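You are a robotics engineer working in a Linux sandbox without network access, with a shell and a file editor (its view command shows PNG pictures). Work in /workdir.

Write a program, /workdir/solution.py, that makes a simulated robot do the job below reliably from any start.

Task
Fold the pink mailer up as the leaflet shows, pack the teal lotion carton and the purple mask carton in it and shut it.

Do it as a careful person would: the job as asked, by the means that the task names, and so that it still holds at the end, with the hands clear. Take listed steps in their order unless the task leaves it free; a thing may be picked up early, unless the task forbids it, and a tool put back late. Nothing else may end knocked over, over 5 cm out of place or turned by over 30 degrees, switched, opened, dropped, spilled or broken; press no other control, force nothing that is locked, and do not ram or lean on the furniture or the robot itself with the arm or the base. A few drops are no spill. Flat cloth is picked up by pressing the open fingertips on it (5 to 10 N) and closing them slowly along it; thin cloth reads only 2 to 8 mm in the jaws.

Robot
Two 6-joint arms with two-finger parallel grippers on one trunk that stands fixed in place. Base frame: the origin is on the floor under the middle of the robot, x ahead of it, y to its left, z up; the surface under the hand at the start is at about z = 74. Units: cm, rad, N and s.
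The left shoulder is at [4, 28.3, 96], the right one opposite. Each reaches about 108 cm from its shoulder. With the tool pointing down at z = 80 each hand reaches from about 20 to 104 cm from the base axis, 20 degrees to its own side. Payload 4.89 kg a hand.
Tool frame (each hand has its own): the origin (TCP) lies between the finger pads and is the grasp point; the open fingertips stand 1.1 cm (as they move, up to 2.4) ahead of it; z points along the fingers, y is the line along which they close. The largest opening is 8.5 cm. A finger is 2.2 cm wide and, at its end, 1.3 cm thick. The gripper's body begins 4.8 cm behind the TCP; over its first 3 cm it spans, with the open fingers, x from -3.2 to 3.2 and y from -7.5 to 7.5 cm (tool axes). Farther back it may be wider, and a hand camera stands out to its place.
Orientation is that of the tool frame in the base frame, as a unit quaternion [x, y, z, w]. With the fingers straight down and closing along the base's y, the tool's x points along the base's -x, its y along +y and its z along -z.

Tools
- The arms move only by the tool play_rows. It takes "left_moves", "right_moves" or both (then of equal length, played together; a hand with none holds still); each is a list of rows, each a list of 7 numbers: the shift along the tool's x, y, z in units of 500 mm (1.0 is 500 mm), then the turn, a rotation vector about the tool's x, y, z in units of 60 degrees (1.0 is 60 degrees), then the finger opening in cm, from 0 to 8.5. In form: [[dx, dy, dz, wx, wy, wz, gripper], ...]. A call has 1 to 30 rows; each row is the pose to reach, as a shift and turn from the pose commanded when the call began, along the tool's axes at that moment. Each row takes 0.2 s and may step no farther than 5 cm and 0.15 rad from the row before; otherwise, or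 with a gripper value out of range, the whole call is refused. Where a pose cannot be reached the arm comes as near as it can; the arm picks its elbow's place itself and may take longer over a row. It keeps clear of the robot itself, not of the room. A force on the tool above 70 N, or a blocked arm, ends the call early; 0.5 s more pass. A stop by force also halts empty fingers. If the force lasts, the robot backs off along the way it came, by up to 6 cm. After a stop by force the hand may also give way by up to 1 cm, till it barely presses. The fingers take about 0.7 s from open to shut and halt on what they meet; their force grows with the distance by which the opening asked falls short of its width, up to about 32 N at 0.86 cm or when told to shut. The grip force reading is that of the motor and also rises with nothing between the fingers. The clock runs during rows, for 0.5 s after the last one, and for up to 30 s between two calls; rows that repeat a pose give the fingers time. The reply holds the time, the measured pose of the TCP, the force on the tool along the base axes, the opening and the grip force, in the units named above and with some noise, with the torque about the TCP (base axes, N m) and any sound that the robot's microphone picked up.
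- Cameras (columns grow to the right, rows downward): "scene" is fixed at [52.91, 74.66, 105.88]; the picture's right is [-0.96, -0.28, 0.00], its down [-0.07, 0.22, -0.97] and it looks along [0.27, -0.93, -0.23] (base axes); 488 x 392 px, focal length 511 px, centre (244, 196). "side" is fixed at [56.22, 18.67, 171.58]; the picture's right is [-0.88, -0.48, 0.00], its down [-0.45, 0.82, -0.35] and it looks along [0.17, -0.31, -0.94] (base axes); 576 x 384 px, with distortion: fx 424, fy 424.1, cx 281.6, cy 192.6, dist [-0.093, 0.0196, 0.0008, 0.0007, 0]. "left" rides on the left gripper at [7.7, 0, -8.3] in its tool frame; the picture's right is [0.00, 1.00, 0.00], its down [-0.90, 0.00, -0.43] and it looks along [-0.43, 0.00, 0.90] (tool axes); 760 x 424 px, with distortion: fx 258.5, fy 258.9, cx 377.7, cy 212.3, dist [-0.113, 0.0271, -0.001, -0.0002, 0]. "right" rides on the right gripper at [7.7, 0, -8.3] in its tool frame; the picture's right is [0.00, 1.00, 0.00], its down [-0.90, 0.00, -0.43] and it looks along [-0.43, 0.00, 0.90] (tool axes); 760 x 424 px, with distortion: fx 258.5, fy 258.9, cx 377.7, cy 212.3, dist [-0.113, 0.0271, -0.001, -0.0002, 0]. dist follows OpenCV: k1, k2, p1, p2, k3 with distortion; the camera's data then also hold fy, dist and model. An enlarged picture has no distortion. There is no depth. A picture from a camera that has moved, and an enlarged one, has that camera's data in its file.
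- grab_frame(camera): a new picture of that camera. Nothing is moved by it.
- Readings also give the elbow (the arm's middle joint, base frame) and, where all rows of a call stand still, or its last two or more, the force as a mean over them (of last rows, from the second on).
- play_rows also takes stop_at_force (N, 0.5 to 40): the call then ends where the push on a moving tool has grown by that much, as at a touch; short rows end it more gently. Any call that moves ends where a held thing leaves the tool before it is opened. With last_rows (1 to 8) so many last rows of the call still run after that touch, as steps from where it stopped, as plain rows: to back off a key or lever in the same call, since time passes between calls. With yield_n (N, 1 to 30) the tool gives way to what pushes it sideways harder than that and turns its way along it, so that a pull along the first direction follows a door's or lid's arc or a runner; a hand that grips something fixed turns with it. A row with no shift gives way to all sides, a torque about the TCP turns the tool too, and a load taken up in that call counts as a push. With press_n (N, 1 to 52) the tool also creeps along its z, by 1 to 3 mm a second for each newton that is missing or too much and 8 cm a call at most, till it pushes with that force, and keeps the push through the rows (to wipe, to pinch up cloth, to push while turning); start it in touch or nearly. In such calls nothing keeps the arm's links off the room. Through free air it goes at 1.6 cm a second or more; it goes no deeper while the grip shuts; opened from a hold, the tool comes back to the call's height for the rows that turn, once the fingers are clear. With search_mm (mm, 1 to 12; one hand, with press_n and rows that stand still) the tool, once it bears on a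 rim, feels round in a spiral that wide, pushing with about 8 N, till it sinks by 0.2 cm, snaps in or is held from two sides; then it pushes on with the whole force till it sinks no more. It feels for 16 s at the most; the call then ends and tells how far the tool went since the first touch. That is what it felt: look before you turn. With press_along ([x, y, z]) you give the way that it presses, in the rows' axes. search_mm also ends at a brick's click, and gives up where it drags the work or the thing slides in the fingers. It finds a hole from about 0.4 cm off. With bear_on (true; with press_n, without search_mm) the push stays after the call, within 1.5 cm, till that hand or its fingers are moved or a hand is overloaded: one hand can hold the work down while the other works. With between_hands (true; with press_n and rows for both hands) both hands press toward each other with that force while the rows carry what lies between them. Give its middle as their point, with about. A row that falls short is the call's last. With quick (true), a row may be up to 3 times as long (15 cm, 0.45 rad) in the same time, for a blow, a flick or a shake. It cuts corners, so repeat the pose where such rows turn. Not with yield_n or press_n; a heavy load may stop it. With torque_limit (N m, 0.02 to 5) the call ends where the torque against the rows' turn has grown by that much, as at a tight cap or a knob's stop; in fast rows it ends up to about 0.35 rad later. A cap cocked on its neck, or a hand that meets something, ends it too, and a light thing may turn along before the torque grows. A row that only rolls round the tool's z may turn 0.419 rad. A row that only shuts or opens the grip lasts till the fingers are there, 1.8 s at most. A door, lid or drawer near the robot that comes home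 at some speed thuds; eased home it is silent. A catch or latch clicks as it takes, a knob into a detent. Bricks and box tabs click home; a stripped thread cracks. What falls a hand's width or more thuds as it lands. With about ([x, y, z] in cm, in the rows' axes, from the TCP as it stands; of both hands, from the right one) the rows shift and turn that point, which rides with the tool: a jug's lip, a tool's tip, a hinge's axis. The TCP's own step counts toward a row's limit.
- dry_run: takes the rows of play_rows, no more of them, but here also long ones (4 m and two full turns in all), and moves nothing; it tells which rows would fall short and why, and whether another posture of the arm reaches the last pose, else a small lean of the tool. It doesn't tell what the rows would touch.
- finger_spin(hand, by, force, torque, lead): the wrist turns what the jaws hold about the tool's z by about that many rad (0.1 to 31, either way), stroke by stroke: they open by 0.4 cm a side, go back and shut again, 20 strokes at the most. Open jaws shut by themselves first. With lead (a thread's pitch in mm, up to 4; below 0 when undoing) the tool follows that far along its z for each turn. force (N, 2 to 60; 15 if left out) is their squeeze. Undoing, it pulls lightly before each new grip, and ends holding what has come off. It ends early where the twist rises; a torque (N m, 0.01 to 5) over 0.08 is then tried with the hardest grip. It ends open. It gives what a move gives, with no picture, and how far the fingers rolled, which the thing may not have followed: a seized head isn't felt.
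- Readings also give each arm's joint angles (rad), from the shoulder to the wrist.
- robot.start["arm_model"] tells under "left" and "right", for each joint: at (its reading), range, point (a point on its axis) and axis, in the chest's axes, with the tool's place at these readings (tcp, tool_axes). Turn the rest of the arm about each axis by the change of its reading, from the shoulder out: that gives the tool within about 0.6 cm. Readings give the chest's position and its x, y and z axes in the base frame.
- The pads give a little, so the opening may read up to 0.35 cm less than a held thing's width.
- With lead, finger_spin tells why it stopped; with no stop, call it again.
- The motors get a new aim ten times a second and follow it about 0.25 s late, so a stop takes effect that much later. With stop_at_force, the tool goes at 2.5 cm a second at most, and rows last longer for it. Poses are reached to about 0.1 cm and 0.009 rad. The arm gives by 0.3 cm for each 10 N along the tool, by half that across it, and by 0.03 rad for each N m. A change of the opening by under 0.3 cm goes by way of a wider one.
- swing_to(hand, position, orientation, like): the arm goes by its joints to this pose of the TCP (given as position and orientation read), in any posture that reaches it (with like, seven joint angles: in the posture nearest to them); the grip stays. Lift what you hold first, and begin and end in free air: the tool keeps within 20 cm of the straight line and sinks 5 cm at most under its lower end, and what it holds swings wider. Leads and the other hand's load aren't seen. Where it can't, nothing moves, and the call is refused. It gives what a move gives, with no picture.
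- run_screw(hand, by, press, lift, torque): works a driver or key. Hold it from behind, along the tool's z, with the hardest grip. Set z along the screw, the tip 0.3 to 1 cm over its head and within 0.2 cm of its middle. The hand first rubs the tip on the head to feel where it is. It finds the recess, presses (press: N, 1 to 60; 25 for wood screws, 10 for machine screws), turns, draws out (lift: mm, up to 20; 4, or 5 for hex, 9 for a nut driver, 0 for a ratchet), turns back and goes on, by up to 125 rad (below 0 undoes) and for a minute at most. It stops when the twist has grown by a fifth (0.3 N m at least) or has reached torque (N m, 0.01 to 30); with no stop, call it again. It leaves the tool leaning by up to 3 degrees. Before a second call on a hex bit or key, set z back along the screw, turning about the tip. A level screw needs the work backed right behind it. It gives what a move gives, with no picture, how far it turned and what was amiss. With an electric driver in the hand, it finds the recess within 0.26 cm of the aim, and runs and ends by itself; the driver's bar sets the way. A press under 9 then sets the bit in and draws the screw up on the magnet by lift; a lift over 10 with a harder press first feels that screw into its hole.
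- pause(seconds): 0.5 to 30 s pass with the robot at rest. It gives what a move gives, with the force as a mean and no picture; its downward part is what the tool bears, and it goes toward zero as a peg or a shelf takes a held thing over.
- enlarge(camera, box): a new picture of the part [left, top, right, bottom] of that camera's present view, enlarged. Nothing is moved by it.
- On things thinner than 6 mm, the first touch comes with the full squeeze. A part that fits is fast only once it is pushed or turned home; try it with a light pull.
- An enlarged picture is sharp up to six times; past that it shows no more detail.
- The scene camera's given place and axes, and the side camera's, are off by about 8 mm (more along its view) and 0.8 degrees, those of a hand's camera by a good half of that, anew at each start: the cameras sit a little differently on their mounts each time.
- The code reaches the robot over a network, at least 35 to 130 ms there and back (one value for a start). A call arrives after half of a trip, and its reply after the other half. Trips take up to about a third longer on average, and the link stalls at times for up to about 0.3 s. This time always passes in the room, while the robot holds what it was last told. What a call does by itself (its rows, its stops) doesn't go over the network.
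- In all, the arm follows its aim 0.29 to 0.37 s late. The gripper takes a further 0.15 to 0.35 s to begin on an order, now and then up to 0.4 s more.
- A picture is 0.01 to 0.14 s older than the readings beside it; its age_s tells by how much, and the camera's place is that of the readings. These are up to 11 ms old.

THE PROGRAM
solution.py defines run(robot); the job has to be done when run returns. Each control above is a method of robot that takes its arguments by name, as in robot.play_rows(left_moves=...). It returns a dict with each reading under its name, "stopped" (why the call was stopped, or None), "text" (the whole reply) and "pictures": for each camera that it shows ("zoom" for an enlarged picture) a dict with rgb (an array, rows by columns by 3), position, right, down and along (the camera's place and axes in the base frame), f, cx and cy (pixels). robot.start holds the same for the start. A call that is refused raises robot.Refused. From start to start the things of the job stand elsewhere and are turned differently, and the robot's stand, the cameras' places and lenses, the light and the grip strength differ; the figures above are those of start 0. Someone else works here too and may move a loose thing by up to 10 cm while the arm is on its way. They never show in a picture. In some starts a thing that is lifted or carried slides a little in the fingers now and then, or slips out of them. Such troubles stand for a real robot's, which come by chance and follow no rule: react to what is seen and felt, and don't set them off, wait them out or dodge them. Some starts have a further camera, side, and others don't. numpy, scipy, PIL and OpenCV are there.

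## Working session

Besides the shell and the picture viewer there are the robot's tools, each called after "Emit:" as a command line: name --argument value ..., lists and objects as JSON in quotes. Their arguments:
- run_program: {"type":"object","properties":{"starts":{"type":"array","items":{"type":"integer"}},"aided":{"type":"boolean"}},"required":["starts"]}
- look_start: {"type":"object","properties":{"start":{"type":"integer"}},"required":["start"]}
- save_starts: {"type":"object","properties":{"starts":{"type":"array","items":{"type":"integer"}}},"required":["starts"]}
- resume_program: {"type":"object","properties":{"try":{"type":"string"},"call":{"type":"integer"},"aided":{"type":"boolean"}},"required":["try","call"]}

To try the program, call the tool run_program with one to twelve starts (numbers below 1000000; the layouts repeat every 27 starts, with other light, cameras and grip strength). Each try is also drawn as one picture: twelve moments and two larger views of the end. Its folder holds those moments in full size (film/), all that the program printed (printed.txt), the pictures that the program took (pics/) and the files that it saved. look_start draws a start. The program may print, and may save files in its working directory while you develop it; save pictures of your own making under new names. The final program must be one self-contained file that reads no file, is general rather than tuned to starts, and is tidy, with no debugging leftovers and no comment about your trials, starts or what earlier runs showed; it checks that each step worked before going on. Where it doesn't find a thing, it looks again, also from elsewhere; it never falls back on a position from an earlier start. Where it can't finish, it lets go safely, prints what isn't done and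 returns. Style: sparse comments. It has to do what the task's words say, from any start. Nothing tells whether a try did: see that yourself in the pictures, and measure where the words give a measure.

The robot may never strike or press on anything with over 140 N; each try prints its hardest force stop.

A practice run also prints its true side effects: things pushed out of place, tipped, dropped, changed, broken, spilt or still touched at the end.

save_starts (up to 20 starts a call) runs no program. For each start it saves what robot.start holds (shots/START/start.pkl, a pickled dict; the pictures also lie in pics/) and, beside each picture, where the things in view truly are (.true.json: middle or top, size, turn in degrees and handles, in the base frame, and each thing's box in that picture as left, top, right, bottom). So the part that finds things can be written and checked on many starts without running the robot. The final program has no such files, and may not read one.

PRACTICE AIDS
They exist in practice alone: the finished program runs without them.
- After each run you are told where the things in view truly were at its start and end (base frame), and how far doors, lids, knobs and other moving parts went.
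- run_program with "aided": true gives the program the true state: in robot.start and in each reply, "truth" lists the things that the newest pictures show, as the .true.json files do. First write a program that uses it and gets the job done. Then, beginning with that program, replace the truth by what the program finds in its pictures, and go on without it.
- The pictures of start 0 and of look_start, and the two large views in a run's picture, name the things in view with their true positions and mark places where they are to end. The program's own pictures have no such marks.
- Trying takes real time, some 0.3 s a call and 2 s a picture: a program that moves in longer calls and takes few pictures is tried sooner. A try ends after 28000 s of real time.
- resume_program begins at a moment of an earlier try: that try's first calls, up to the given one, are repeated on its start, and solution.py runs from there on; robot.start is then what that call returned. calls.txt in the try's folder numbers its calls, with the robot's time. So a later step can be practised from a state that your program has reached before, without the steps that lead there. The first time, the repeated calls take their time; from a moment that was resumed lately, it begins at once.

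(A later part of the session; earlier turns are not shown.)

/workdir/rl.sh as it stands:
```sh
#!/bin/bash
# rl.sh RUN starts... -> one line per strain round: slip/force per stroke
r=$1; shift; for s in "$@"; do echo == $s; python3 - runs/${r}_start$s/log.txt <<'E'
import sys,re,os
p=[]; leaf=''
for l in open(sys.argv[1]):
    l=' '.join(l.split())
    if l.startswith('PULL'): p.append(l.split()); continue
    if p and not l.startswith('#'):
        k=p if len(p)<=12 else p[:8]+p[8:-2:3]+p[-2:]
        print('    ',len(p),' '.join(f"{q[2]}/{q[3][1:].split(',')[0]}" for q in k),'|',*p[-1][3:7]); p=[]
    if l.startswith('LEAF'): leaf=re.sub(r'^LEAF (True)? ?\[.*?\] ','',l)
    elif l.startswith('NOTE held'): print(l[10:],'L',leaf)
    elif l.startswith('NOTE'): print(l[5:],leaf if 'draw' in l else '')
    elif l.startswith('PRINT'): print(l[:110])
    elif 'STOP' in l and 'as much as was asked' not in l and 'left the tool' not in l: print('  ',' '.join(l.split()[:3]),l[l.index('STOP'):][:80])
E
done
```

```bash
cd /workdir; ./rl.sh 065 4 31 14 41 18 45 | cut -c1-200 | awk '/^==/{n=0} n++<19'
```

```text
== 4
draw left inner 5.3 [92.63 -15.94] -88.8 [-7.5 3.2]
draw left inner 0.9 [88.26 -15.48] -84.8 [-7.2 4.6]
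draw left inner -2.4 [85.11 -15.22] -83.0 [-7.4 5. ]
left t 72 [56. -1.] [-1.3 -0. ] skew 20 [-1.8 32.4] str 56 L [88.24 -15.70] -83.0 [-7.4 5.3]
     11 -8:0.6/16 -8:1.0/27 -8:1.5/36 -8:1.8/39 -18:2.2/38 -27:3.0/37 -33:3.6/39 -24:4.0/42 -33:5.7/27 -24:5.4/48 -19:5.4/56 | P56,-58,2,18 g0.76 M-2.4 A-2
left t 100 [50. -0.] [-2.3 -0.1] skew -22 [ 3.5 35. ] str 54 L [82.62 -14.60] -124.9 [-1. 2.3]
regrip 
     7 0:0.7/15 0:1.1/25 0:2.0/29 0:2.3/41 0:2.8/46 0:3.3/46 6:4.0/35 | P35,-36,3,18 g1.92 M-1.0 A4
left t 132 [52. -2.] [-0. -0.4] skew -20 [ 2.3 34.7] str 38 L [84.84 -13.66] -123.6 [-0.8 3. ]
     9 5:0.6/16 5:1.1/26 5:1.3/35 14:1.6/32 16:1.7/37 21:1.9/35 11:2.1/34 11:2.3/35 16:2.4/37 | P37,-37,-1,15 g0.32 M-0.7 A-2
left t 159 [53. -2.] [-1.4 -0.6] skew -2 [ 2. 34.8] str 38 L [86.67 -14.03] -106.8 [-0.4 2.4]
regrip 
slip side -1 tab 2.8 edge -3.3 skew 83 (np.float64(-0.39989687515394534), np.float64(3.9714284989619273)) 
     18 0:1.2/6 0:2.6/2 0:3.9/1 0:5.1/1 0:6.3/0 0:7.5/0 0:8.7/0 0:9.9/0 0:11.1/-0 0:14.7/0 0:18.3/0 0:20.6/1 0:21.8/1 | P1,7,-1,2 z-0.03 A21 -2
PRINT free the blank from the leaflet: the leaflet is not seen
PRINT fold the back wall up: the leaflet is not seen
PRINT free the blank from the leaflet: the blank and the stand are not both seen
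PRINT fold the back wall up: the leaflet is not seen
== 31
draw left inner 5.4 [92.71 -16.07] -88.4 [-7.8 3.3]
   #14 t30 slide:1253 STOP stopped in row 9 (right hand): the force on the tool passed its limit at 70
draw left inner 4.4 [91.01 -16.14] -86.6 [-7.3 4.8]
draw left inner -1.3 [86.08 -15.29] -83.6 [-7.5 5.1]
left t 77 [56. -2.] [-1.4 -0.2] skew 20 [-1.7 32.7] str 56 L [88.74 -16.27] -82.3 [-7.1 5.1]
     11 -9:0.2/23 -9:0.9/28 -9:1.4/37 -9:1.6/40 -18:2.1/37 -28:2.9/36 -34:3.5/39 -24:4.0/41 -34:5.5/30 -24:5.5/47 -20:6.1/47 | P47,-52,2,18 g2.69 M-1.8 A-1
left t 106 [50. -1.] [-2.3 -0.1] skew -20 [ 3.3 35. ] str 48 L [81.94 -15.45] -123.1 [-1.3 2.4]
regrip 
     20 0:0.5/17 0:1.0/27 0:1.8/33 0:2.2/41 0:2.5/43 4:2.6/46 -5:3.7/28 -13:4.3/36 -3:4.4/44 -14:5.1/36 -7:5.4/38 2:5.7/46 -7:5.9/37 -14:6.9/26 | P26,-33,7,22 g0.57 M-1.5 A-1
left t 161 [49. -2.] [-0.6 -0.5] skew -36 [ 2.6 34.3] str 42 L [82.08 -15.20] -143.8 [1. 3.4]
     9 10:0.5/18 19:1.2/23 20:1.5/36 30:1.9/35 31:2.2/38 36:2.4/38 27:2.7/37 26:2.9/39 31:3.0/39 | P39,-40,-1,16 g0.52 M-0.9 A-1
left t 191 [53. -1.] [-1.5 -0.6] skew -6 [ 1.9 35.1] str 42 L [87.59 -10.36] -109.1 [2.5 2.2]
regrip 
slip side -1 tab 0.0 edge -6.6 skew 79 (np.float64(2.5233422767154585), np.float64(4.094834492737802)) 
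     21 0:1.2/7 0:2.7/0 0:3.9/0 0:5.1/0 0:6.3/-0 0:7.5/1 0:8.7/0 0:9.9/-0 0:11.1/-0 0:14.7/1 0:18.3/1 0:21.9/1 0:24.2/1 0:25.4/1 | P1,7,-1,2 z-0.04 A22 -2
PRINT free the blank from the leaflet: the leaflet is not seen
PRINT fold the back wall up: the leaflet is not seen
PRINT free the blank from the leaflet: the blank and the stand are not both seen
== 14
draw right inner 2.9 [99.31 12.42] -98.5 [0.3 3.7]
draw right inner 0.7 [95.24 12.10] -99.4 [0.1 4.5]
draw right inner -1.5 [92.28 11.71] -98.8 [0. 5.]
left t 73 [66. 23.] [-1.9 -0.3] skew 16 [-1.8 32.3] str 56 L [95.21 9.42] -98.3 [0.1 5.3]
     10 -5:0.2/22 -5:1.1/26 -5:1.7/34 -5:2.0/39 -15:2.6/34 -24:3.7/31 -30:4.6/35 -21:4.7/48 -30:5.8/35 -21:6.3/46 | P46,-44,4,14 g0.34 M-1.7 A-1
left t 112 [52. 26.] [-3.3 -0.1] skew -16 [ 3.9 35.4] str 56 L [85.53 9.59] -130.1 [6.2 1.8]
regrip 
   #126 t167 strain:1055 STOP stopped in row 3 (left hand): the force on the tool passed its limit at 73 
     22 0:0.6/16 0:1.0/26 0:1.5/36 0:2.2/44 0:2.6/49 0:3.0/50 0:3.3/52 -0:3.5/52 -10:3.9/50 -2:3.8/55 -9:4.3/58 -18:4.9/45 -12:5.1/41 -18:7.8/8 | P8,-5,0,6 g0.72 M-0.1 A1
left t 174 [55. 25.] [-0.5 0.4] skew -20 [ 4. 35.5] str 52 L [92.86 15.69] -130.7 [9.8 1.7]
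     9 2:0.8/13 2:1.2/23 2:1.7/33 2:2.0/40 12:2.4/37 13:2.8/43 18:3.0/45 9:3.9/38 8:4.2/47 | P47,-47,1,22 g0.41 M0.7 A-2
left t 206 [56. 27.] [-1.3 0.1] skew -5 [ 2. 36.] str 52 L [91.83 17.97] -117.1 [8.6 1.3]
regrip 
slip side 1 tab 6.3 edge 2.0 skew 82 (np.float64(8.635888484261397), np.float64(3.2364722070070617)) 
     15 0:1.2/7 0:1.7/22 0:2.7/27 0:4.3/18 0:5.4/21 0:6.6/20 0:7.8/20 0:9.7/4 0:11.1/0 0:14.7/0 0:17.1/0 0:18.3/1 | P1,-0,-0,1 z0.21 A22 -4
   #202 t267 slip_off:1165 STOP stopped in row 1 (left hand): the force on the tool passed its limit at 70 
PRINT free the blank from the leaflet: a move was stopped: stopped in row 1 (left hand): the force on the tool
left t 294 [65. 33.] [-2. -0.1] skew 1 [-2. 31.6] str 52 L [96.43 27.39] -109.1 [5.2 5.5]
== 41
draw right inner 3.1 [99.44 12.54] -98.8 [0.4 3.7]
draw right inner 2.0 [96.40 12.44] -99.3 [0.2 4.7]
draw right inner -1.7 [92.15 12.14] -99.0 [0.1 5.1]
left t 73 [66. 23.] [-1.8 -0.4] skew 13 [-1.8 32.1] str 56 L [95.29 10.01] -101.6 [0.2 5.5]
     11 -2:0.6/17 -2:0.9/28 -2:1.3/38 -2:1.7/39 -11:2.4/32 -21:3.4/33 -27:4.2/35 -17:4.7/41 -27:5.5/42 -17:6.4/41 -13:6.7/52 | P52,-48,3,17 g0.67 M-1.9 A-1
left t 108 [52. 26.] [-3.6 -0.1] skew -14 [ 3.4 35.5] str 56 L [84.68 9.28] -128.2 [5.5 1.8]
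regrip 
     22 0:0.6/16 0:1.2/25 0:1.7/34 0:2.2/43 0:2.8/46 0:3.3/48 0:3.8/49 -2:4.0/46 -11:5.1/32 -4:5.7/46 -10:5.9/47 -20:6.0/37 -13:5.7/42 -20:5.9/37 | P37,-41,4,16 g0.64 M0.5 A0
left t 165 [56. 24.] [ 2.1 -0.6] skew 0 None str 41 L [93.33 12.14] -114.9 None
PRINT Stopped: could not flatten the blank. Not done: fold the back wall up.
== 18
draw left inner 10.5 [98.67 -3.23] -87.8 [14.3 2.4]
draw left inner -0.5 [87.64 -2.55] -86.0 [14.3 2.5]
left t 61 [ 56. -10.] [-1.8 -0.4] skew 18 [-2.7 34.4] str 56 L [88.67 -2.65] -86.2 [14.8 3.1]
     8 -5:0.0/25 -5:0.3/38 -15:0.2/46 -5:0.6/43 -2:0.7/52 -12:0.7/51 -2:0.9/46 -12:0.7/53 | P53,-56,-6,11 g0.74 M2.5 A-1
left t 84 [ 55. -10.] [-1.4 -0. ] skew 11 [-2.7 34.5] str 48 L [89.53 -1.87] -92.6 [14.7 2.9]
     18 0:0.3/21 0:0.4/37 0:0.7/44 3:0.8/46 13:1.0/44 20:1.2/45 11:1.3/43 5:1.2/47 15:1.3/42 5:1.9/46 12:2.4/44 15:2.3/33 21:2.8/30 | P30,-33,-2,7 g0.63 M0.8 A-1
left t 126 [53. -9.] [-1.4 0. ] skew 11 [-2.7 34.6] str 37 L [86.14 3.20] -85.0 [14.7 2.8]
regrip 
     7 0:0.1/24 0:0.3/34 -8:0.2/39 -13:-0.0/41 -4:0.2/32 -3:0.4/35 -8:0.4/36 | P36,-37,-1,5 g0.34 M1.3 A-1
left t 156 [ 55. -10.] [-1.2 0. ] skew 6 [-2.6 34.2] str 37 L [89.46 2.52] -90.4 [14.7 3. ]
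slip side 1 tab 17.4 edge 11.7 skew 97 (np.float64(14.442359327755455), np.float64(3.1119913950367057)) 
     24 0:1.4/2 0:1.8/20 0:2.6/29 0:3.2/39 0:3.6/45 0:3.9/49 0:4.0/52 0:4.2/49 0:4.3/52 0:4.8/48 0:5.4/49 0:5.7/53 0:6.1/52 0:6.5/52 0:8.4/12 | P12,6,1,5 z0.25 A20 -3
slipped (np.float64(19.751937674664195), np.float64(5.890953175710045)) 
== 45
draw left inner 10.5 [98.67 -3.17] -87.9 [14.3 2.4]
   #14 t31 slide:1253 STOP stopped in row 18 (right hand): the force on the tool passed its limit at 7
draw left inner 3.4 [91.57 -2.93] -86.6 [13.9 2.3]
draw left inner -2.1 [85.86 -2.33] -86.3 [14.5 2.6]
left t 77 [ 56. -10.] [-1.6 0.1] skew 18 [-2.7 34.6] str 56 L [88.25 -2.29] -86.0 [14.9 3. ]
     8 -5:-0.0/26 -5:0.3/39 -15:0.1/47 -5:0.5/42 -2:0.7/51 -12:0.7/55 -2:1.0/51 -12:1.0/56 | P56,-58,-4,16 g0.62 M2.7 A-1
left t 100 [ 55. -10.] [-1.5 -0. ] skew 12 [-2.8 34.7] str 56 L [89.15 -1.80] -92.0 [14.8 2.7]
   #78 t127 strain:1057 STOP stopped in row 4 (right hand): the force on the tool passed its limit at 70
     13 0:0.3/21 0:0.4/37 0:0.7/50 0:0.8/55 2:0.9/54 12:1.0/54 19:1.3/52 10:1.5/53 4:1.7/53 11:2.8/58 4:2.5/58 | P58,-65,-13,17 g0.49 M0.2 A-1
left t 133 [55. -9.] [-1.7 0.1] skew 10 [-2.7 34.8] str 52 L [90.14 -1.46] -94.1 [14.8 2.6]
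     8 0:0.3/21 0:0.4/37 0:0.4/43 -8:0.5/43 -13:0.4/50 -4:0.6/50 -3:0.7/50 -8:0.8/51 | P51,-51,-2,11 g0.50 M1.1 A-2
left t 155 [54. -9.] [-1.6 0.1] skew 6 [-2.6 34.8] str 52 L [90.64 -1.99] -99.1 [14.9 2.5]
slip side 1 tab 17.4 edge 11.9 skew 96 (np.float64(14.513875817163711), np.float64(2.719761766082467)) 
     23 0:1.3/5 0:1.9/18 0:2.6/28 0:3.4/38 0:3.8/45 0:4.0/49 0:4.1/51 0:4.3/49 0:4.4/51 0:4.9/52 0:5.4/49 0:6.0/50 0:6.3/54 0:6.4/52 0:8.3/12 | P12,7,-1,5 z0.24 A21 -2
slipped (np.float64(19.5600401735092), np.float64(5.075316239870589)) 
```

```bash
cd /workdir; awk '/NOTE regrip/{f=1} f' runs/065_start41/log.txt | grep -E "PULL|SNAP|NOTE|strain:10(5|6)" | sed -E 's/^#[0-9]+ (t[0-9]+) strain:[0-9]+ .*\| (\[[^]]*\] -?[0-9]+ t[0-9]+).*(ri=-?[0-9]+).*(li=-?[0-9]+)?.*/   \1 \2 \3/' | paste - - | cut -c1-170 | sed -n 7,26p; echo; awk '/NOTE regrip/{f=1} f' runs/065_start14/log.txt | grep -E "PULL" | sed -n 8,22p | cut -c1-120; grep -E "SEE|flatten" runs/065_start41/log.txt | tail -14 | cut -c1-200
```

```text
  PULL 0 0:3.3 P48,-48,-0,20 g0.70 M0.4 A-1 	   t135 [72.5, 18.2, 74.5] 151 t1 ri=82
  PULL 0 0:3.8 P49,-49,-1,21 g0.92 M0.4 A-1 	   t136 [72.3, 18.2, 74.4] 151 t1 ri=84
  PULL -2 -2:4.0 P46,-47,1,21 g0.62 M0.3 A-1 	   t138 [71.4, 18.2, 74.3] 149 t1 ri=87
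  PULL -11 -11:5.1 P32,-30,1,16 g0.52 M0.5 A0 	   t140 [70.8, 18.4, 74.6] 148 t1 ri=86
  PULL -19 -19:5.5 P42,-38,-3,17 g0.62 M0.5 A-1 	   t141 [70.7, 18.4, 74.4] 148 t1 ri=84
  PULL -9 -9:5.6 P48,-42,3,18 g0.80 M-0.6 A-1 	   t143 [70.6, 18.3, 74.4] 148 t1 ri=84
  PULL -4 -4:5.7 P46,-45,4,19 g0.80 M-0.8 A-1 	   t144 [70.6, 18.4, 74.4] 148 t1 ri=85
  PULL -13 -13:5.7 P44,-42,7,16 g0.78 M0.6 A-1 	   t146 [70.3, 18.5, 74.7] 148 t0 ri=88
  PULL -20 -20:6.1 P40,-46,3,18 g0.58 M0.6 A-0 	   t148 [70.4, 18.4, 74.4] 148 t1 ri=84
  PULL -10 -10:5.9 P47,-50,4,17 g0.81 M-0.6 A-1 	   t149 [70.5, 18.3, 74.4] 148 t1 ri=84
  PULL -4 -4:5.8 P46,-48,6,19 g0.81 M-0.9 A-1 	   t151 [70.5, 18.2, 74.4] 148 t1 ri=87
  PULL -13 -13:5.7 P41,-40,7,15 g0.63 M0.6 A-1 	   t152 [70.4, 18.1, 74.5] 147 t0 ri=89
  PULL -20 -20:6.0 P37,-43,2,16 g0.61 M0.6 A0 	   t154 [70.4, 18.1, 74.3] 147 t1 ri=86
  PULL -10 -10:5.8 P44,-44,6,16 g0.70 M-0.5 A-1 	   t156 [70.5, 18.0, 74.3] 147 t1 ri=86
  PULL -4 -4:5.7 P43,-45,6,19 g0.70 M-1.0 A-1 	   t157 [70.5, 18.0, 74.4] 147 t1 ri=87
  PULL -13 -13:5.7 P42,-40,8,15 g0.64 M0.7 A-1 	   t159 [70.4, 18.0, 74.5] 146 t0 ri=88
  PULL -20 -20:5.9 P37,-41,4,16 g0.64 M0.5 A0 	  SNAP #124 q0.16 [74.31 15.88] 147.1 ri=100 TRUE [70.4, 18.0, 74.5] 146 t0 rt=6 lt=1 ri=88 li=2
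  NOTE held left t 165 [56. 24.] [ 2.1 -0.6] skew 0 None str 41	

  PULL -0 -0:3.5 P52,-52,-0,24 g0.36 M0.2 A-2 
  PULL -10 -10:3.9 P50,-48,10,19 g0.52 M-0.1 A3 
  PULL -17 -17:4.1 P53,-50,7,21 g0.42 M0.2 A-2 
  PULL -8 -8:3.9 P58,-50,5,21 g0.80 M-0.6 A-1 
  PULL -2 -2:3.8 P55,-50,5,20 g0.64 M-0.7 A-2 
  PULL -12 -12:4.1 P50,-45,10,19 g0.47 M0.4 A-1 
  PULL -18 -18:4.5 P47,-43,8,19 g0.63 M0.4 A-0 
  PULL -9 -9:4.3 P58,-43,6,23 g0.63 M-0.7 A-0 
  PULL -2 -2:4.1 P57,-45,6,20 g0.63 M-1.1 A-0 
  PULL -12 -12:4.3 P50,-43,12,16 g0.53 M0.6 A-1 
  PULL -18 -18:4.9 P45,-40,8,15 g0.69 M0.4 A0 
  PULL -9 -9:4.6 P59,-43,5,23 g0.80 M-0.8 A0 
  PULL -2 -2:4.4 P54,-42,7,19 g0.68 M-1.4 A0 
  PULL -12 -12:5.1 P41,-32,11,14 g0.73 M0.7 A-0 
  PULL -18 -18:7.8 P8,-5,0,6 g0.72 M-0.1 A1 stopped in row 3 (left hand): the force on the tool passed its limit at 73 N
  SEE True n2 q[0.89, 0.88] 0.3s [79.19 15.40] 164.4 ri=20 
#154 t225 flatten:1187 l[66.2 18.9 79.6] lF[-1.  0. -0.]g7.52 rF[ 0. -1.  1.]g0.00 | [79.2, 15.2, 74.1] 164 t0 rfe=1 rt=1 ri=14   
#155 t229 flatten:1188 l[64.8 19.4 75.6] lF[-1.  1.  8.]g7.67 rF[ 0. -0. -0.]g0.00 | [79.1, 15.2, 74.2] 164 t0 rfe=1 ri=-2   
#156 t237 flatten:1189  lF[-1.  0.  8.]g7.67 rF[-0. -0.  0.]g0.00 | [79.1, 15.2, 74.2] 164 t0 rfe=1 ri=-2   
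  SEE True n2 q[0.89, 0.89] 0.3s [79.19 15.41] 164.4 ri=18 
#162 t250 flatten:1187 l[66.4 19.  79.5] lF[0. 0. 0.]g7.56 rF[0. 0. 0.]g0.00 | [79.2, 15.2, 74.2] 164 t0 rfe=1 rt=1 ri=12   
#163 t255 flatten:1188 l[65.  19.3 75.7] lF[-2.  1. 11.]g7.66 rF[0. 0. 0.]g0.00 | [79.1, 15.2, 74.2] 164 t0 rfe=1 ri=-2   
#164 t263 flatten:1189  lF[-2.  1. 11.]g7.66 rF[0. 0. 0.]g0.00 | [79.1, 15.2, 74.2] 164 t0 rfe=1 ri=-3   
  SEE True n2 q[0.89, 0.9] 0.3s [79.17 15.45] 164.3 ri=17 
#170 t276 flatten:1187 l[66.4 19.1 79.5] lF[0. 0. 0.]g7.48 rF[0. 0. 0.]g0.00 | [79.1, 15.2, 74.1] 164 t0 rfe=1 rt=1 ri=11   
#171 t280 flatten:1188 l[64.9 19.4 75.7] lF[-1.  0.  9.]g7.65 rF[ 0.  1. -0.]g0.00 | [79.1, 15.2, 74.2] 164 t0 rfe=1 ri=-1   
#172 t289 flatten:1189  lF[-1. -0.  8.]g7.65 rF[-0. -0. -0.]g0.00 | [79.1, 15.2, 74.2] 164 t0 rfe=1   
  SEE True n2 q[0.9, 0.91] 0.2s [79.17 15.43] 164.2 ri=17 
PRINT Stopped: could not flatten the blank. Not done: fold the back wall up.
```

View /workdir/runs/065_start4/film.png

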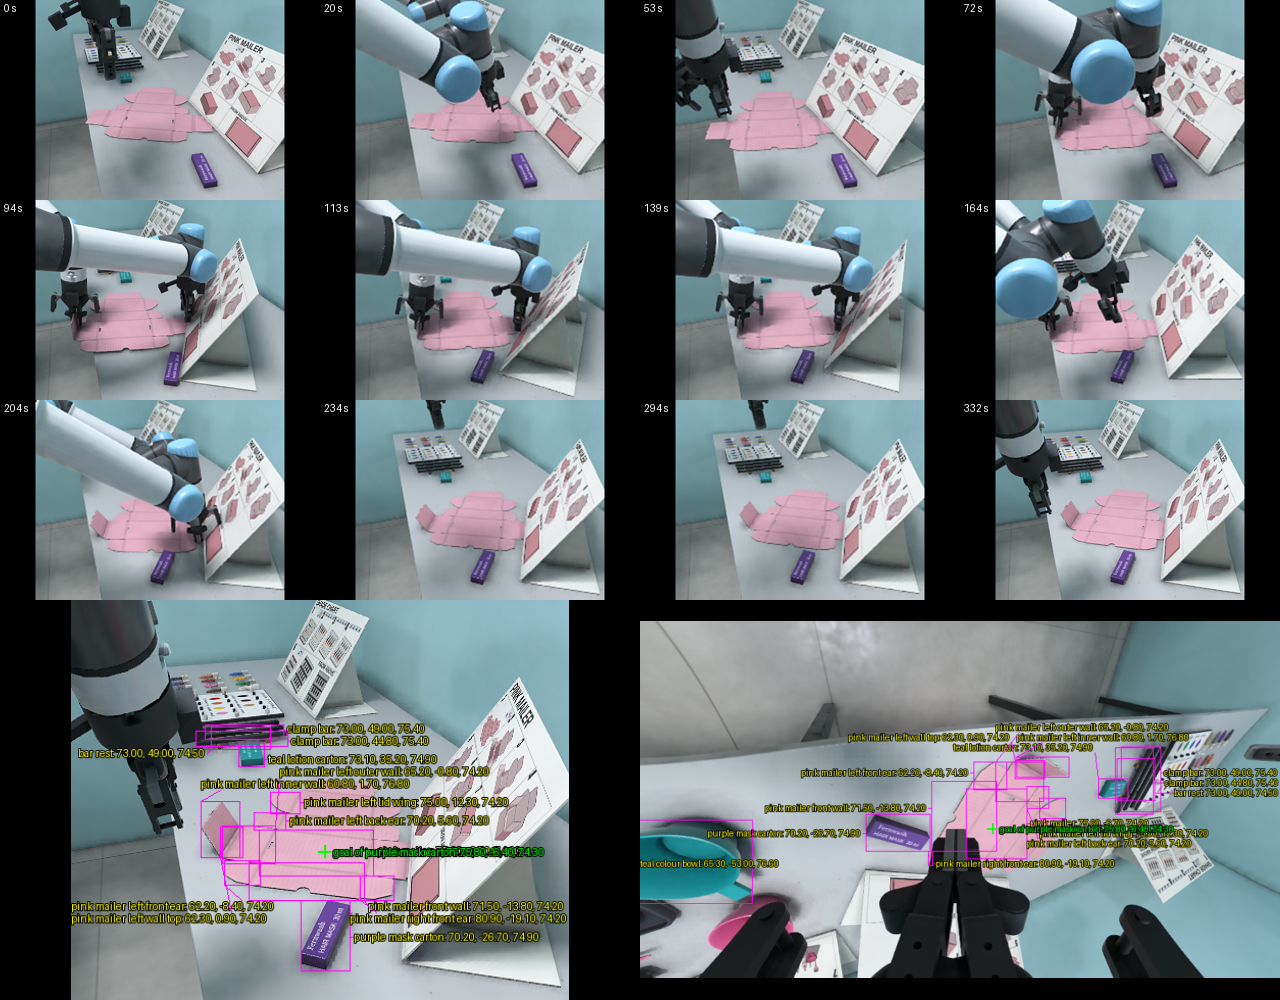

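```bash
cd /workdir; grep -A12 "SNAP #124" runs/065_start41/log.txt | cut -c1-200; grep -B3 "SNAP #124" runs/065_start41/log.txt | cut -c1-200; ls runs/065_start41/pics | awk -F_ '$1>=120 && $1<=130' | grep png | tr '\n' ' '; ./rl.sh 065 13 17 0 23 | cut -c1-200 | awk '/^==/{n=0} n++<14'
```

```text
  SNAP #124 q0.16 [74.31 15.88] 147.1 ri=100 TRUE [70.4, 18.0, 74.5] 146 t0 rt=6 lt=1 ri=88 li=2
#125 t160 strain:1077 l[57.6 23.9 77.2] lF[13. -8. -0.]g0.60 rF[-15.   9.  12.]g8.03 | [71.5, 17.2, 74.2] 146 t0 ro=2 rt=7 ri=88 li=4   
#126 t162 strain:1078 r[91.6  6.8 85.9] lF[-0. -1.  0.]g0.31 rF[ 1. -0.  1.]g8.51 | [71.8, 19.4, 74.2] 154 t0 rfe=1 rt=9 lt=2 ri=89 li=3   
#127 t165 watch:1018 r[62.3 -3.8 92.9] lF[-0. -1.  1.]g0.31 rF[-1. -1. -0.]g8.51 | [71.9, 19.5, 74.2] 154 t0 rfe=1 rt=9 ri=88 lw=1   
  SEE True n1 q[0.59] 0.1s [71.93 19.43] 155.1 ri=100 
   TRUE [71.9, 19.5, 74.2] 154 t0 rfe=1 rt=9 lt=1 ri=88 li=2 lw=1
  LEAF True [0.63] [93.33 12.14] -114.9  None
  NOTE held left t 165 [56. 24.] [ 2.1 -0.6] skew 0 None str 41
#129 t167 draw_by:1008 l[57.2 24.1 77. ] lF[1. 0. 3.]g0.31 rF[-0. -0. -0.]g8.51 | [71.9, 19.5, 74.2] 154 t0 rfe=1 rt=9 ri=90 lw=1   
#130 t168 pinch:1308 l[57.3 24.1 77. ] lF[-0. -1.  2.]g0.31 rF[0. 0. 0.]g8.51 | [71.9, 19.5, 74.2] 154 t0 rfe=1 rt=9 ri=90 lw=1   
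#131 t169 seat:998 l[57.3 24.1 76.9] lF[-0.  1.  2.]g0.31 rF[ 1. -0. -0.]g8.51 | [71.9, 19.5, 74.2] 154 t0 rfe=1 rt=9 ri=90 lw=1   
#132 t171 pull_free:1122 l[57.2 24.1 76.8] lF[-1.  0.  1.]g8.00 rF[ 0. -0.  0.]g8.51 | [72.7, 19.2, 74.2] 154 t0 rfe=1 rt=4 ri=52 lw=1   
#133 t172 pull_free:1123 l[57.2 24.3 88.8] lF[ 0.  0. -0.]g8.00 rF[-0. -0.  1.]g8.51 | [72.7, 19.2, 74.2] 154 t0 rfe=1 rt=4 ri=52 lw=1   
  PULL -13 -13:5.7 P42,-40,8,15 g0.64 M0.7 A-1 
#122 t159 strain:1055 l[56.3 24.6 77.5] r[91.1  7.3 79.8] lF[ 32. -18.   0.]g0.64 rF[-34.  22.  16.]g7.95 | [70.4, 18.0, 74.5] 146 t0 rt=6 lt=1 ri=88 li=2   
  PULL -20 -20:5.9 P37,-41,4,16 g0.64 M0.5 A0 
  SNAP #124 q0.16 [74.31 15.88] 147.1 ri=100 TRUE [70.4, 18.0, 74.5] 146 t0 rt=6 lt=1 ri=88 li=2
== 13
draw front 20.5 [97.28 9.89] -89.9 [16.9 5.1]
draw front 3.1 [80.38 5.13] -102.6 [16.9 5.2]
draw front -0.7 [76.59 5.48] -101.9 [16.9 5.2]
left t 83 [56. 4.] [-2. -0.2] skew 34 [-6.2 25.1] str 56 L [79.56 4.65] -103.8 [17. 5.3]
     3 -10:0.2/23 -14:0.3/38 -23:0.5/40 | P40,-43,-0,8 g2.43 M1.7 A0
left t 99 [55. 5.] [-2. -0.1] skew 33 [-5.9 24.8] str 40 L [79.20 4.07] -107.3 [16.9 5.8]
     3 -10:-0.2/29 -13:-0.2/39 -22:0.9/29 | P29,-30,0,7 g2.46 M1.2 A-0
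left t 133 [54. 5.] [-1.4 -0.1] skew 30 [-6. 24.9] str 32 L [79.67 5.16] -108.8 [16.8 5.9]
     7 -9:-0.1/27 -18:0.1/35 -9:0.8/25 -6:0.9/29 -15:1.0/34 -6:1.5/26 -15:1.5/37 | P37,-37,-0,6 g0.69 M1.6 A0
left t 281 [54. 6.] [ 1.7 -0.1] skew 19 [-5.7 25.1] str 32 L [85.06 5.32] -122.6 [17.4 6.1]
regrip 
== 17
draw front 14.2 [95.24 -0.48] -102.3 [-14.6 7.7]
draw front -0.8 [82.34 2.88] -88.4 [-14.4 7.7]
right t 102 [61. 10.] [ 1.6 -0.1] skew -21 [ 3.6 24.2] str 56 L [84.20 3.72] -88.3 [-14.4 7.7]
     8 6:0.0/25 6:0.2/40 15:0.0/47 6:0.4/43 3:0.5/52 12:0.3/58 3:0.3/55 12:0.3/57 | P57,-62,-2,16 g0.68 M-2.5 A-1
right t 128 [60. 10.] [1.5 0.1] skew -21 [ 3.7 24.3] str 56 L [84.07 3.68] -87.5 [-14.3 7.6]
     8 5:0.0/25 5:0.2/39 14:0.2/47 5:0.7/42 2:0.8/52 11:1.0/54 2:1.2/54 11:1.3/57 | P57,-58,-1,19 g0.69 M-2.4 A-2
right t 278 [59. 10.] [1.4 0.1] skew -19 [ 4.2 25.2] str 56 L [84.21 3.43] -85.7 [-13.9 6.6]
== 0
draw front 14.4 [100.23 -0.57] -88.6 [-2.5 3.5]
draw front -1.1 [84.18 0.72] -84.9 [-2.7 3.9]
right t 64 [61. -8.] [ 1.4 -0.1] skew 0 [-2. 26.3] str 56 L [83.73 5.00] -57.6 [-4.6 5.4]
regrip 
     7 0:1.1/8 0:2.0/11 0:2.7/17 0:3.7/20 0:5.2/14 0:7.1/1 0:8.2/0 | P0,0,0,-0 g0.28 M-0.0 A1
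right t 97 [54. -9.] [-1.1 -0.2] skew -2 None str 56 L [85.35 5.66] -60.3 None
== 23
PRINT move the purple mask carton aside: the right hand met something unexpected
draw front 29.0 [102.76 6.80] -86.8 [-7.8 0.7]
   #24 t47 slide:1253 STOP stopped in row 4 (left hand): the force on the tool passed its limit at 70 
draw front 30.4 [103.21 7.57] -87.0 [-7.8 1.2]
draw front 12.5 [84.57 8.18] -85.6 [-7.6 2.3]
draw front -1.4 [74.71 9.36] -73.7 [-7.7 3. ]
left t 120 [56. 29.] [-1.9 0.2] skew 69 [-10.2 22.8] str 56 L [78.58 9.24] -72.6 [-7.9 2.9]
     10 -10:0.6/16 -19:0.9/28 -28:1.3/38 -38:1.8/37 -38:2.3/35 -38:2.8/36 -38:3.4/34 -48:4.5/26 -57:5.0/36 -63:5.7/38 | P38,-34,-11,17 g0.57 M0.9 A1
left t 145 [51. 32.] [-1.2 0. ] skew 64 [-11.4 23.1] str 48 L [76.44 11.85] -74.9 [-10.2 1.7]
regrip 
     8 -10:0.6/17 -19:0.8/30 -28:1.1/40 -34:1.3/40 -43:2.8/31 -53:3.5/29 -59:3.9/34 -49:7.0/0 | P0,-0,-0,-0 g0.30 M0.0 A1
left t 217 [50. 37.] [-3.8 -0.1] skew 55 None str 40 L [80.23 14.87] -82.8 None
```

```bash
cd /workdir; grep -A200 "SNAP #124" runs/065_start41/log.txt | grep -E "LEAF|push_leaflet|slide" | cut -c1-170 | head -14; grep -E "slip_off|SEE|LEAF" runs/065_start4/log.txt | grep -B4 -A7 -m1 slip_off | cut -c1-170; grep -A30 "NOTE slip side" runs/065_start14/log.txt | grep -vE "^#" | cut -c1-100 | head -10;  grep -A30 "NOTE slip side" runs/065_start14/log.txt | grep -E "^#" | sed -E 's/.*\| (\[[^]]*\] -?[0-9]+).*/\1/' | tr '\n' ' '; grep -A60 "NOTE slip side" runs/065_start45/log.txt | grep -E "^#" | sed -E 's/^#[0-9]+ (t[0-9]+).*\| (\[[^]]*\] -?[0-9]+).*/\1\2/' | awk 'NR%2' | tr '\n' ' '
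```

```text
  LEAF True [0.63] [93.33 12.14] -114.9  None
  LEAF True [0.87] [93.60 12.04] -115.2  None
  LEAF True [0.87] [93.62 12.08] -115.1  None
#140 t183 push_leaflet:1174 l[97.5 24.7 80.3] r[86.6  1.  80.4] lF[-0. -0.  0.]g0.00 rF[-0.  1.  0.]g0.00 | [72.8, 19.2, 74.2] 154 t0 lt=2 li=3   
#141 t188 push_leaflet:1175 l[101.2  25.6  80.4] r[97.2 -0.  80.3] lF[-0.  0. -0.]g0.00 rF[-1.  0.  0.]g0.00 | [79.1, 15.2, 74.2] 164 t0 rfe=1 lt=1 li=3   
#142 t190 push_leaflet:1177 l[94.  28.9 88.3] r[89.7  3.4 88.2] lF[ 0. -0.  0.]g0.00 rF[ 1. -0. -0.]g0.00 | [79.2, 15.2, 74.1] 164 t0 rfe=1 lt=2 li=3   
  LEAF True [0.86] [100.94 11.88] -106.2  [ 4.5 -0.2]
  LEAF True [0.86] [100.95 11.83] -106.2  [ 4.4 -0.4]
  LEAF True [0.86] [100.95 11.81] -106.3  [ 5.1 -0.4]
  LEAF True [0.87] [100.92 11.81] -106.3  [ 4.4 -0.4]
  LEAF True [0.86] [100.89 11.78] -106.4  [ 4.4 -0.4]
  SEE True n1 q[0.81] 0.1s [68.69 -6.92] -14.3 li=100 
  LEAF True [0.85] [86.67 -14.03] -106.8  [-0.4  2.4]
  SEE True n2 q[0.88, 0.88] 0.2s [71.38 -8.17] -14.5 li=55 
  LEAF True [0.96] [87.98 -14.89] -111.7  [-0.4  4. ]
#119 dry slip_off:1146 right_moves every row is in reach
#120 dry slip_off:1148 left_moves left hand would fall short: row 1, 2, 3 (row 1: joint 3 at its end (1 is at the shoulder); short by 2.6 cm and
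#121 dry slip_off:1148 left_moves every row is in reach
#122 t183 slip_off:1149 l[97.   9.7 77.5] lF[ 0. -1. -1.]g0.00 rF[-0.  0. -1.]g0.01 | [71.5, -8.3, 74.2] -14 t0 ro=1 li=52 rw=1   
#123 t186 slip_off:1150 r[ 83.9 -19.1  77.7] lF[-0.  0. -0.]g0.00 rF[ 0. -0.  0.]g0.01 | [71.6, -8.5, 74.2] -13 t0 ro=1   
#124 t188 slip_off:1151 r[ 83.9 -19.1  76.5] lF[-0. -0.  0.]g0.00 rF[-4. -1. 14.]g0.01 | [71.7, -8.6, 74.2] -13 t0 ro=1   
#125 t191 slip_off:1156 l[95.6  5.7 77.5] lF[2. 5. 2.]g0.00 rF[-6. -3. 21.]g0.01 | [71.6, -9.2, 74.2] -15 t0 ro=1   
#126 t194 slip_off:1156 l[95.1  4.5 77.3] lF[1. 2. 1.]g0.00 rF[-6. -6. 21.]g0.01 | [72.2, -8.5, 74.2] -19 t0 ro=1   
  NOTE slip side 1 tab 6.3 edge 2.0 skew 82 (np.float64(8.635888484261397), np.float64(3.23647220700
  PULL 0 0:1.2 P7,3,0,2 z-0.03 A21 -3 
  PULL 0 0:1.7 P22,11,2,2 z-0.03 A21 -0 
  PULL 0 0:2.7 P27,19,3,3 z0.03 A22 -7 
  PULL 0 0:4.3 P18,7,3,3 z0.30 A24 -6 
  PULL 0 0:5.4 P21,9,4,3 z0.27 A22 -3 
  PULL 0 0:6.6 P20,10,5,3 z0.31 A22 -4 
  PULL 0 0:7.8 P20,10,5,4 z0.30 A22 -6 
  PULL 0 0:9.7 P4,4,1,1 z0.27 A22 -5 
  PULL 0 0:11.1 P0,-0,-0,0 z0.26 A22 -4 
[73.3, 22.2, 74.2] 158 [73.6, 21.8, 74.2] 159 [73.7, 19.8, 74.3] 168 [74.4, 21.0, 74.3] 168 [74.9, 21.6, 74.3] 169 [75.3, 22.5, 74.2] 169 [75.8, 23.2, 74.2] 170 [76.5, 24.4, 74.2] 168 [76.7, 24.3, 74.2] 168 [76.9, 24.3, 74.2] 168 [77.1, 24.3, 74.2] 168 [77.3, 24.3, 74.2] 168 [77.5, 24.3, 74.2] 168 [77.7, 24.3, 74.2] 168 [77.8, 24.4, 74.2] 167 t180[70.5, -13.4, 74.2] -15 t183[70.8, -13.5, 74.2] -12 t186[71.0, -13.2, 74.2] -11 t189[71.2, -13.3, 74.2] -10 t195[71.2, -13.7, 74.2] -8 t201[71.3, -14.3, 74.2] -6 t203[71.4, -14.7, 74.2] -5 t209[71.6, -15.4, 74.2] -2 t212[71.7, -15.6, 74.2] -2 t217[71.8, -16.1, 74.2] 0 t223[72.0, -16.6, 74.2] 2 t226[72.2, -16.9, 74.2] 3 t232[72.4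, -17.3, 74.2] 4 t234[72.6, -17.5, 74.2] 5 t240[72.8, -18.0, 74.2] 7 t246[73.6, -17.8, 74.2] 12 t251[73.7, -18.2, 74.2] 13 
```

```bash
cd /workdir && ls dev runs | head -120 && wc -l dev/*.py && cat mk.sh
```

```text
dev:
aid.py
core.py
dbg.py
e1.py
e2.py
e3.py
e4.py
e5.py
e6.py
e7.py
e8.py
e9.py
fallback_053.py
job.py
job_v44.py
job_v47.py
job_v53.py
job_v54.py
job_v58.py
job_v59.py
job_v60.py
job_v61.py
job_v62.py
job_v63.py
kin.py
lib0.py
main.py
p1.py
s1.py
s2.py
see.py
see_v53.py
steps.py
steps_old.py
x1.py
x10.py
x2.py
x3.py
x4.py
x5.py
x6.py
x7.py
x8.py
x9.py

runs:
003_start1
004_start7
005_start6
006_start7
007_start7
008_start7
009_start7
010_start7
011_start7
012_start7
013_start5
014_start5
015_start5
016_start5
017_start5
018_start5
019_start5
020_start5
021_start5
022_start5
023_start5
024_start5
025_start5
026_start5
027_start5
028_start5
029_start5
030_start5
031_start13
031_start17
031_start2
031_start23
032_start5
033_start17
034_start17
035_start0
035_start13
035_start22
035_start23
036_start22
037_start0
038_start0
039_start0
040_start0
041_start5
041_start9
042_start5
043_start5
044_start0
044_start12
044_start13
044_start17
044_start21
044_start22
044_start4
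044_start5
044_start9
045_start9
046_start1
046_start10
046_start12
046_start15
046_start2
046_start3
046_start7
046_start8
047_start1
047_start11
047_start12
047_start15
047_start16
047_start2
047_start3
     6 dev/aid.py
   229 dev/core.py
    77 dev/dbg.py
    27 dev/e1.py
    14 dev/e2.py
    39 dev/e3.py
    17 dev/e4.py
    37 dev/e5.py
    28 dev/e6.py
    41 dev/e7.py
    33 dev/e8.py
    26 dev/e9.py
  1359 dev/fallback_053.py
  1084 dev/job.py
   755 dev/job_v44.py
   812 dev/job_v47.py
   818 dev/job_v53.py
   885 dev/job_v54.py
   942 dev/job_v58.py
   958 dev/job_v59.py
   993 dev/job_v60.py
  1019 dev/job_v61.py
  1031 dev/job_v62.py
  1017 dev/job_v63.py
    23 dev/kin.py
    76 dev/lib0.py
    12 dev/main.py
    18 dev/p1.py
    14 dev/s1.py
    10 dev/s2.py
   327 dev/see.py
   320 dev/see_v53.py
   311 dev/steps.py
   311 dev/steps_old.py
     6 dev/x1.py
    24 dev/x10.py
    14 dev/x2.py
    59 dev/x3.py
    56 dev/x4.py
    65 dev/x5.py
    47 dev/x6.py
    61 dev/x7.py
    82 dev/x8.py
    98 dev/x9.py
 14181 total
#!/bin/bash
# mk.sh FIRST LAST [job.pkl] -> debug build ; mk.sh final
cd /workdir
if [ "$1" = final ]; then cat dev/core.py dev/see.py dev/job.py | grep -v "^ *_log(" > solution.py; else
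cat dev/core.py dev/see.py dev/job.py dev/dbg.py > solution.py
python3 - "$@" >> solution.py <<'P'
import sys,zlib
import os; a=sys.argv; print(f'FIRST,LAST,MAXCALLS,MAXTIME={a[1]},{a[2]},{os.environ.get("N",900)},{os.environ.get("T",9999)}')
print('import zlib; RESUME=zlib.decompress(%r)'%zlib.compress(open(a[3],'rb').read()) if len(a)>3 else 'RESUME=None')
P
fi
python3 -m py_compile solution.py
```

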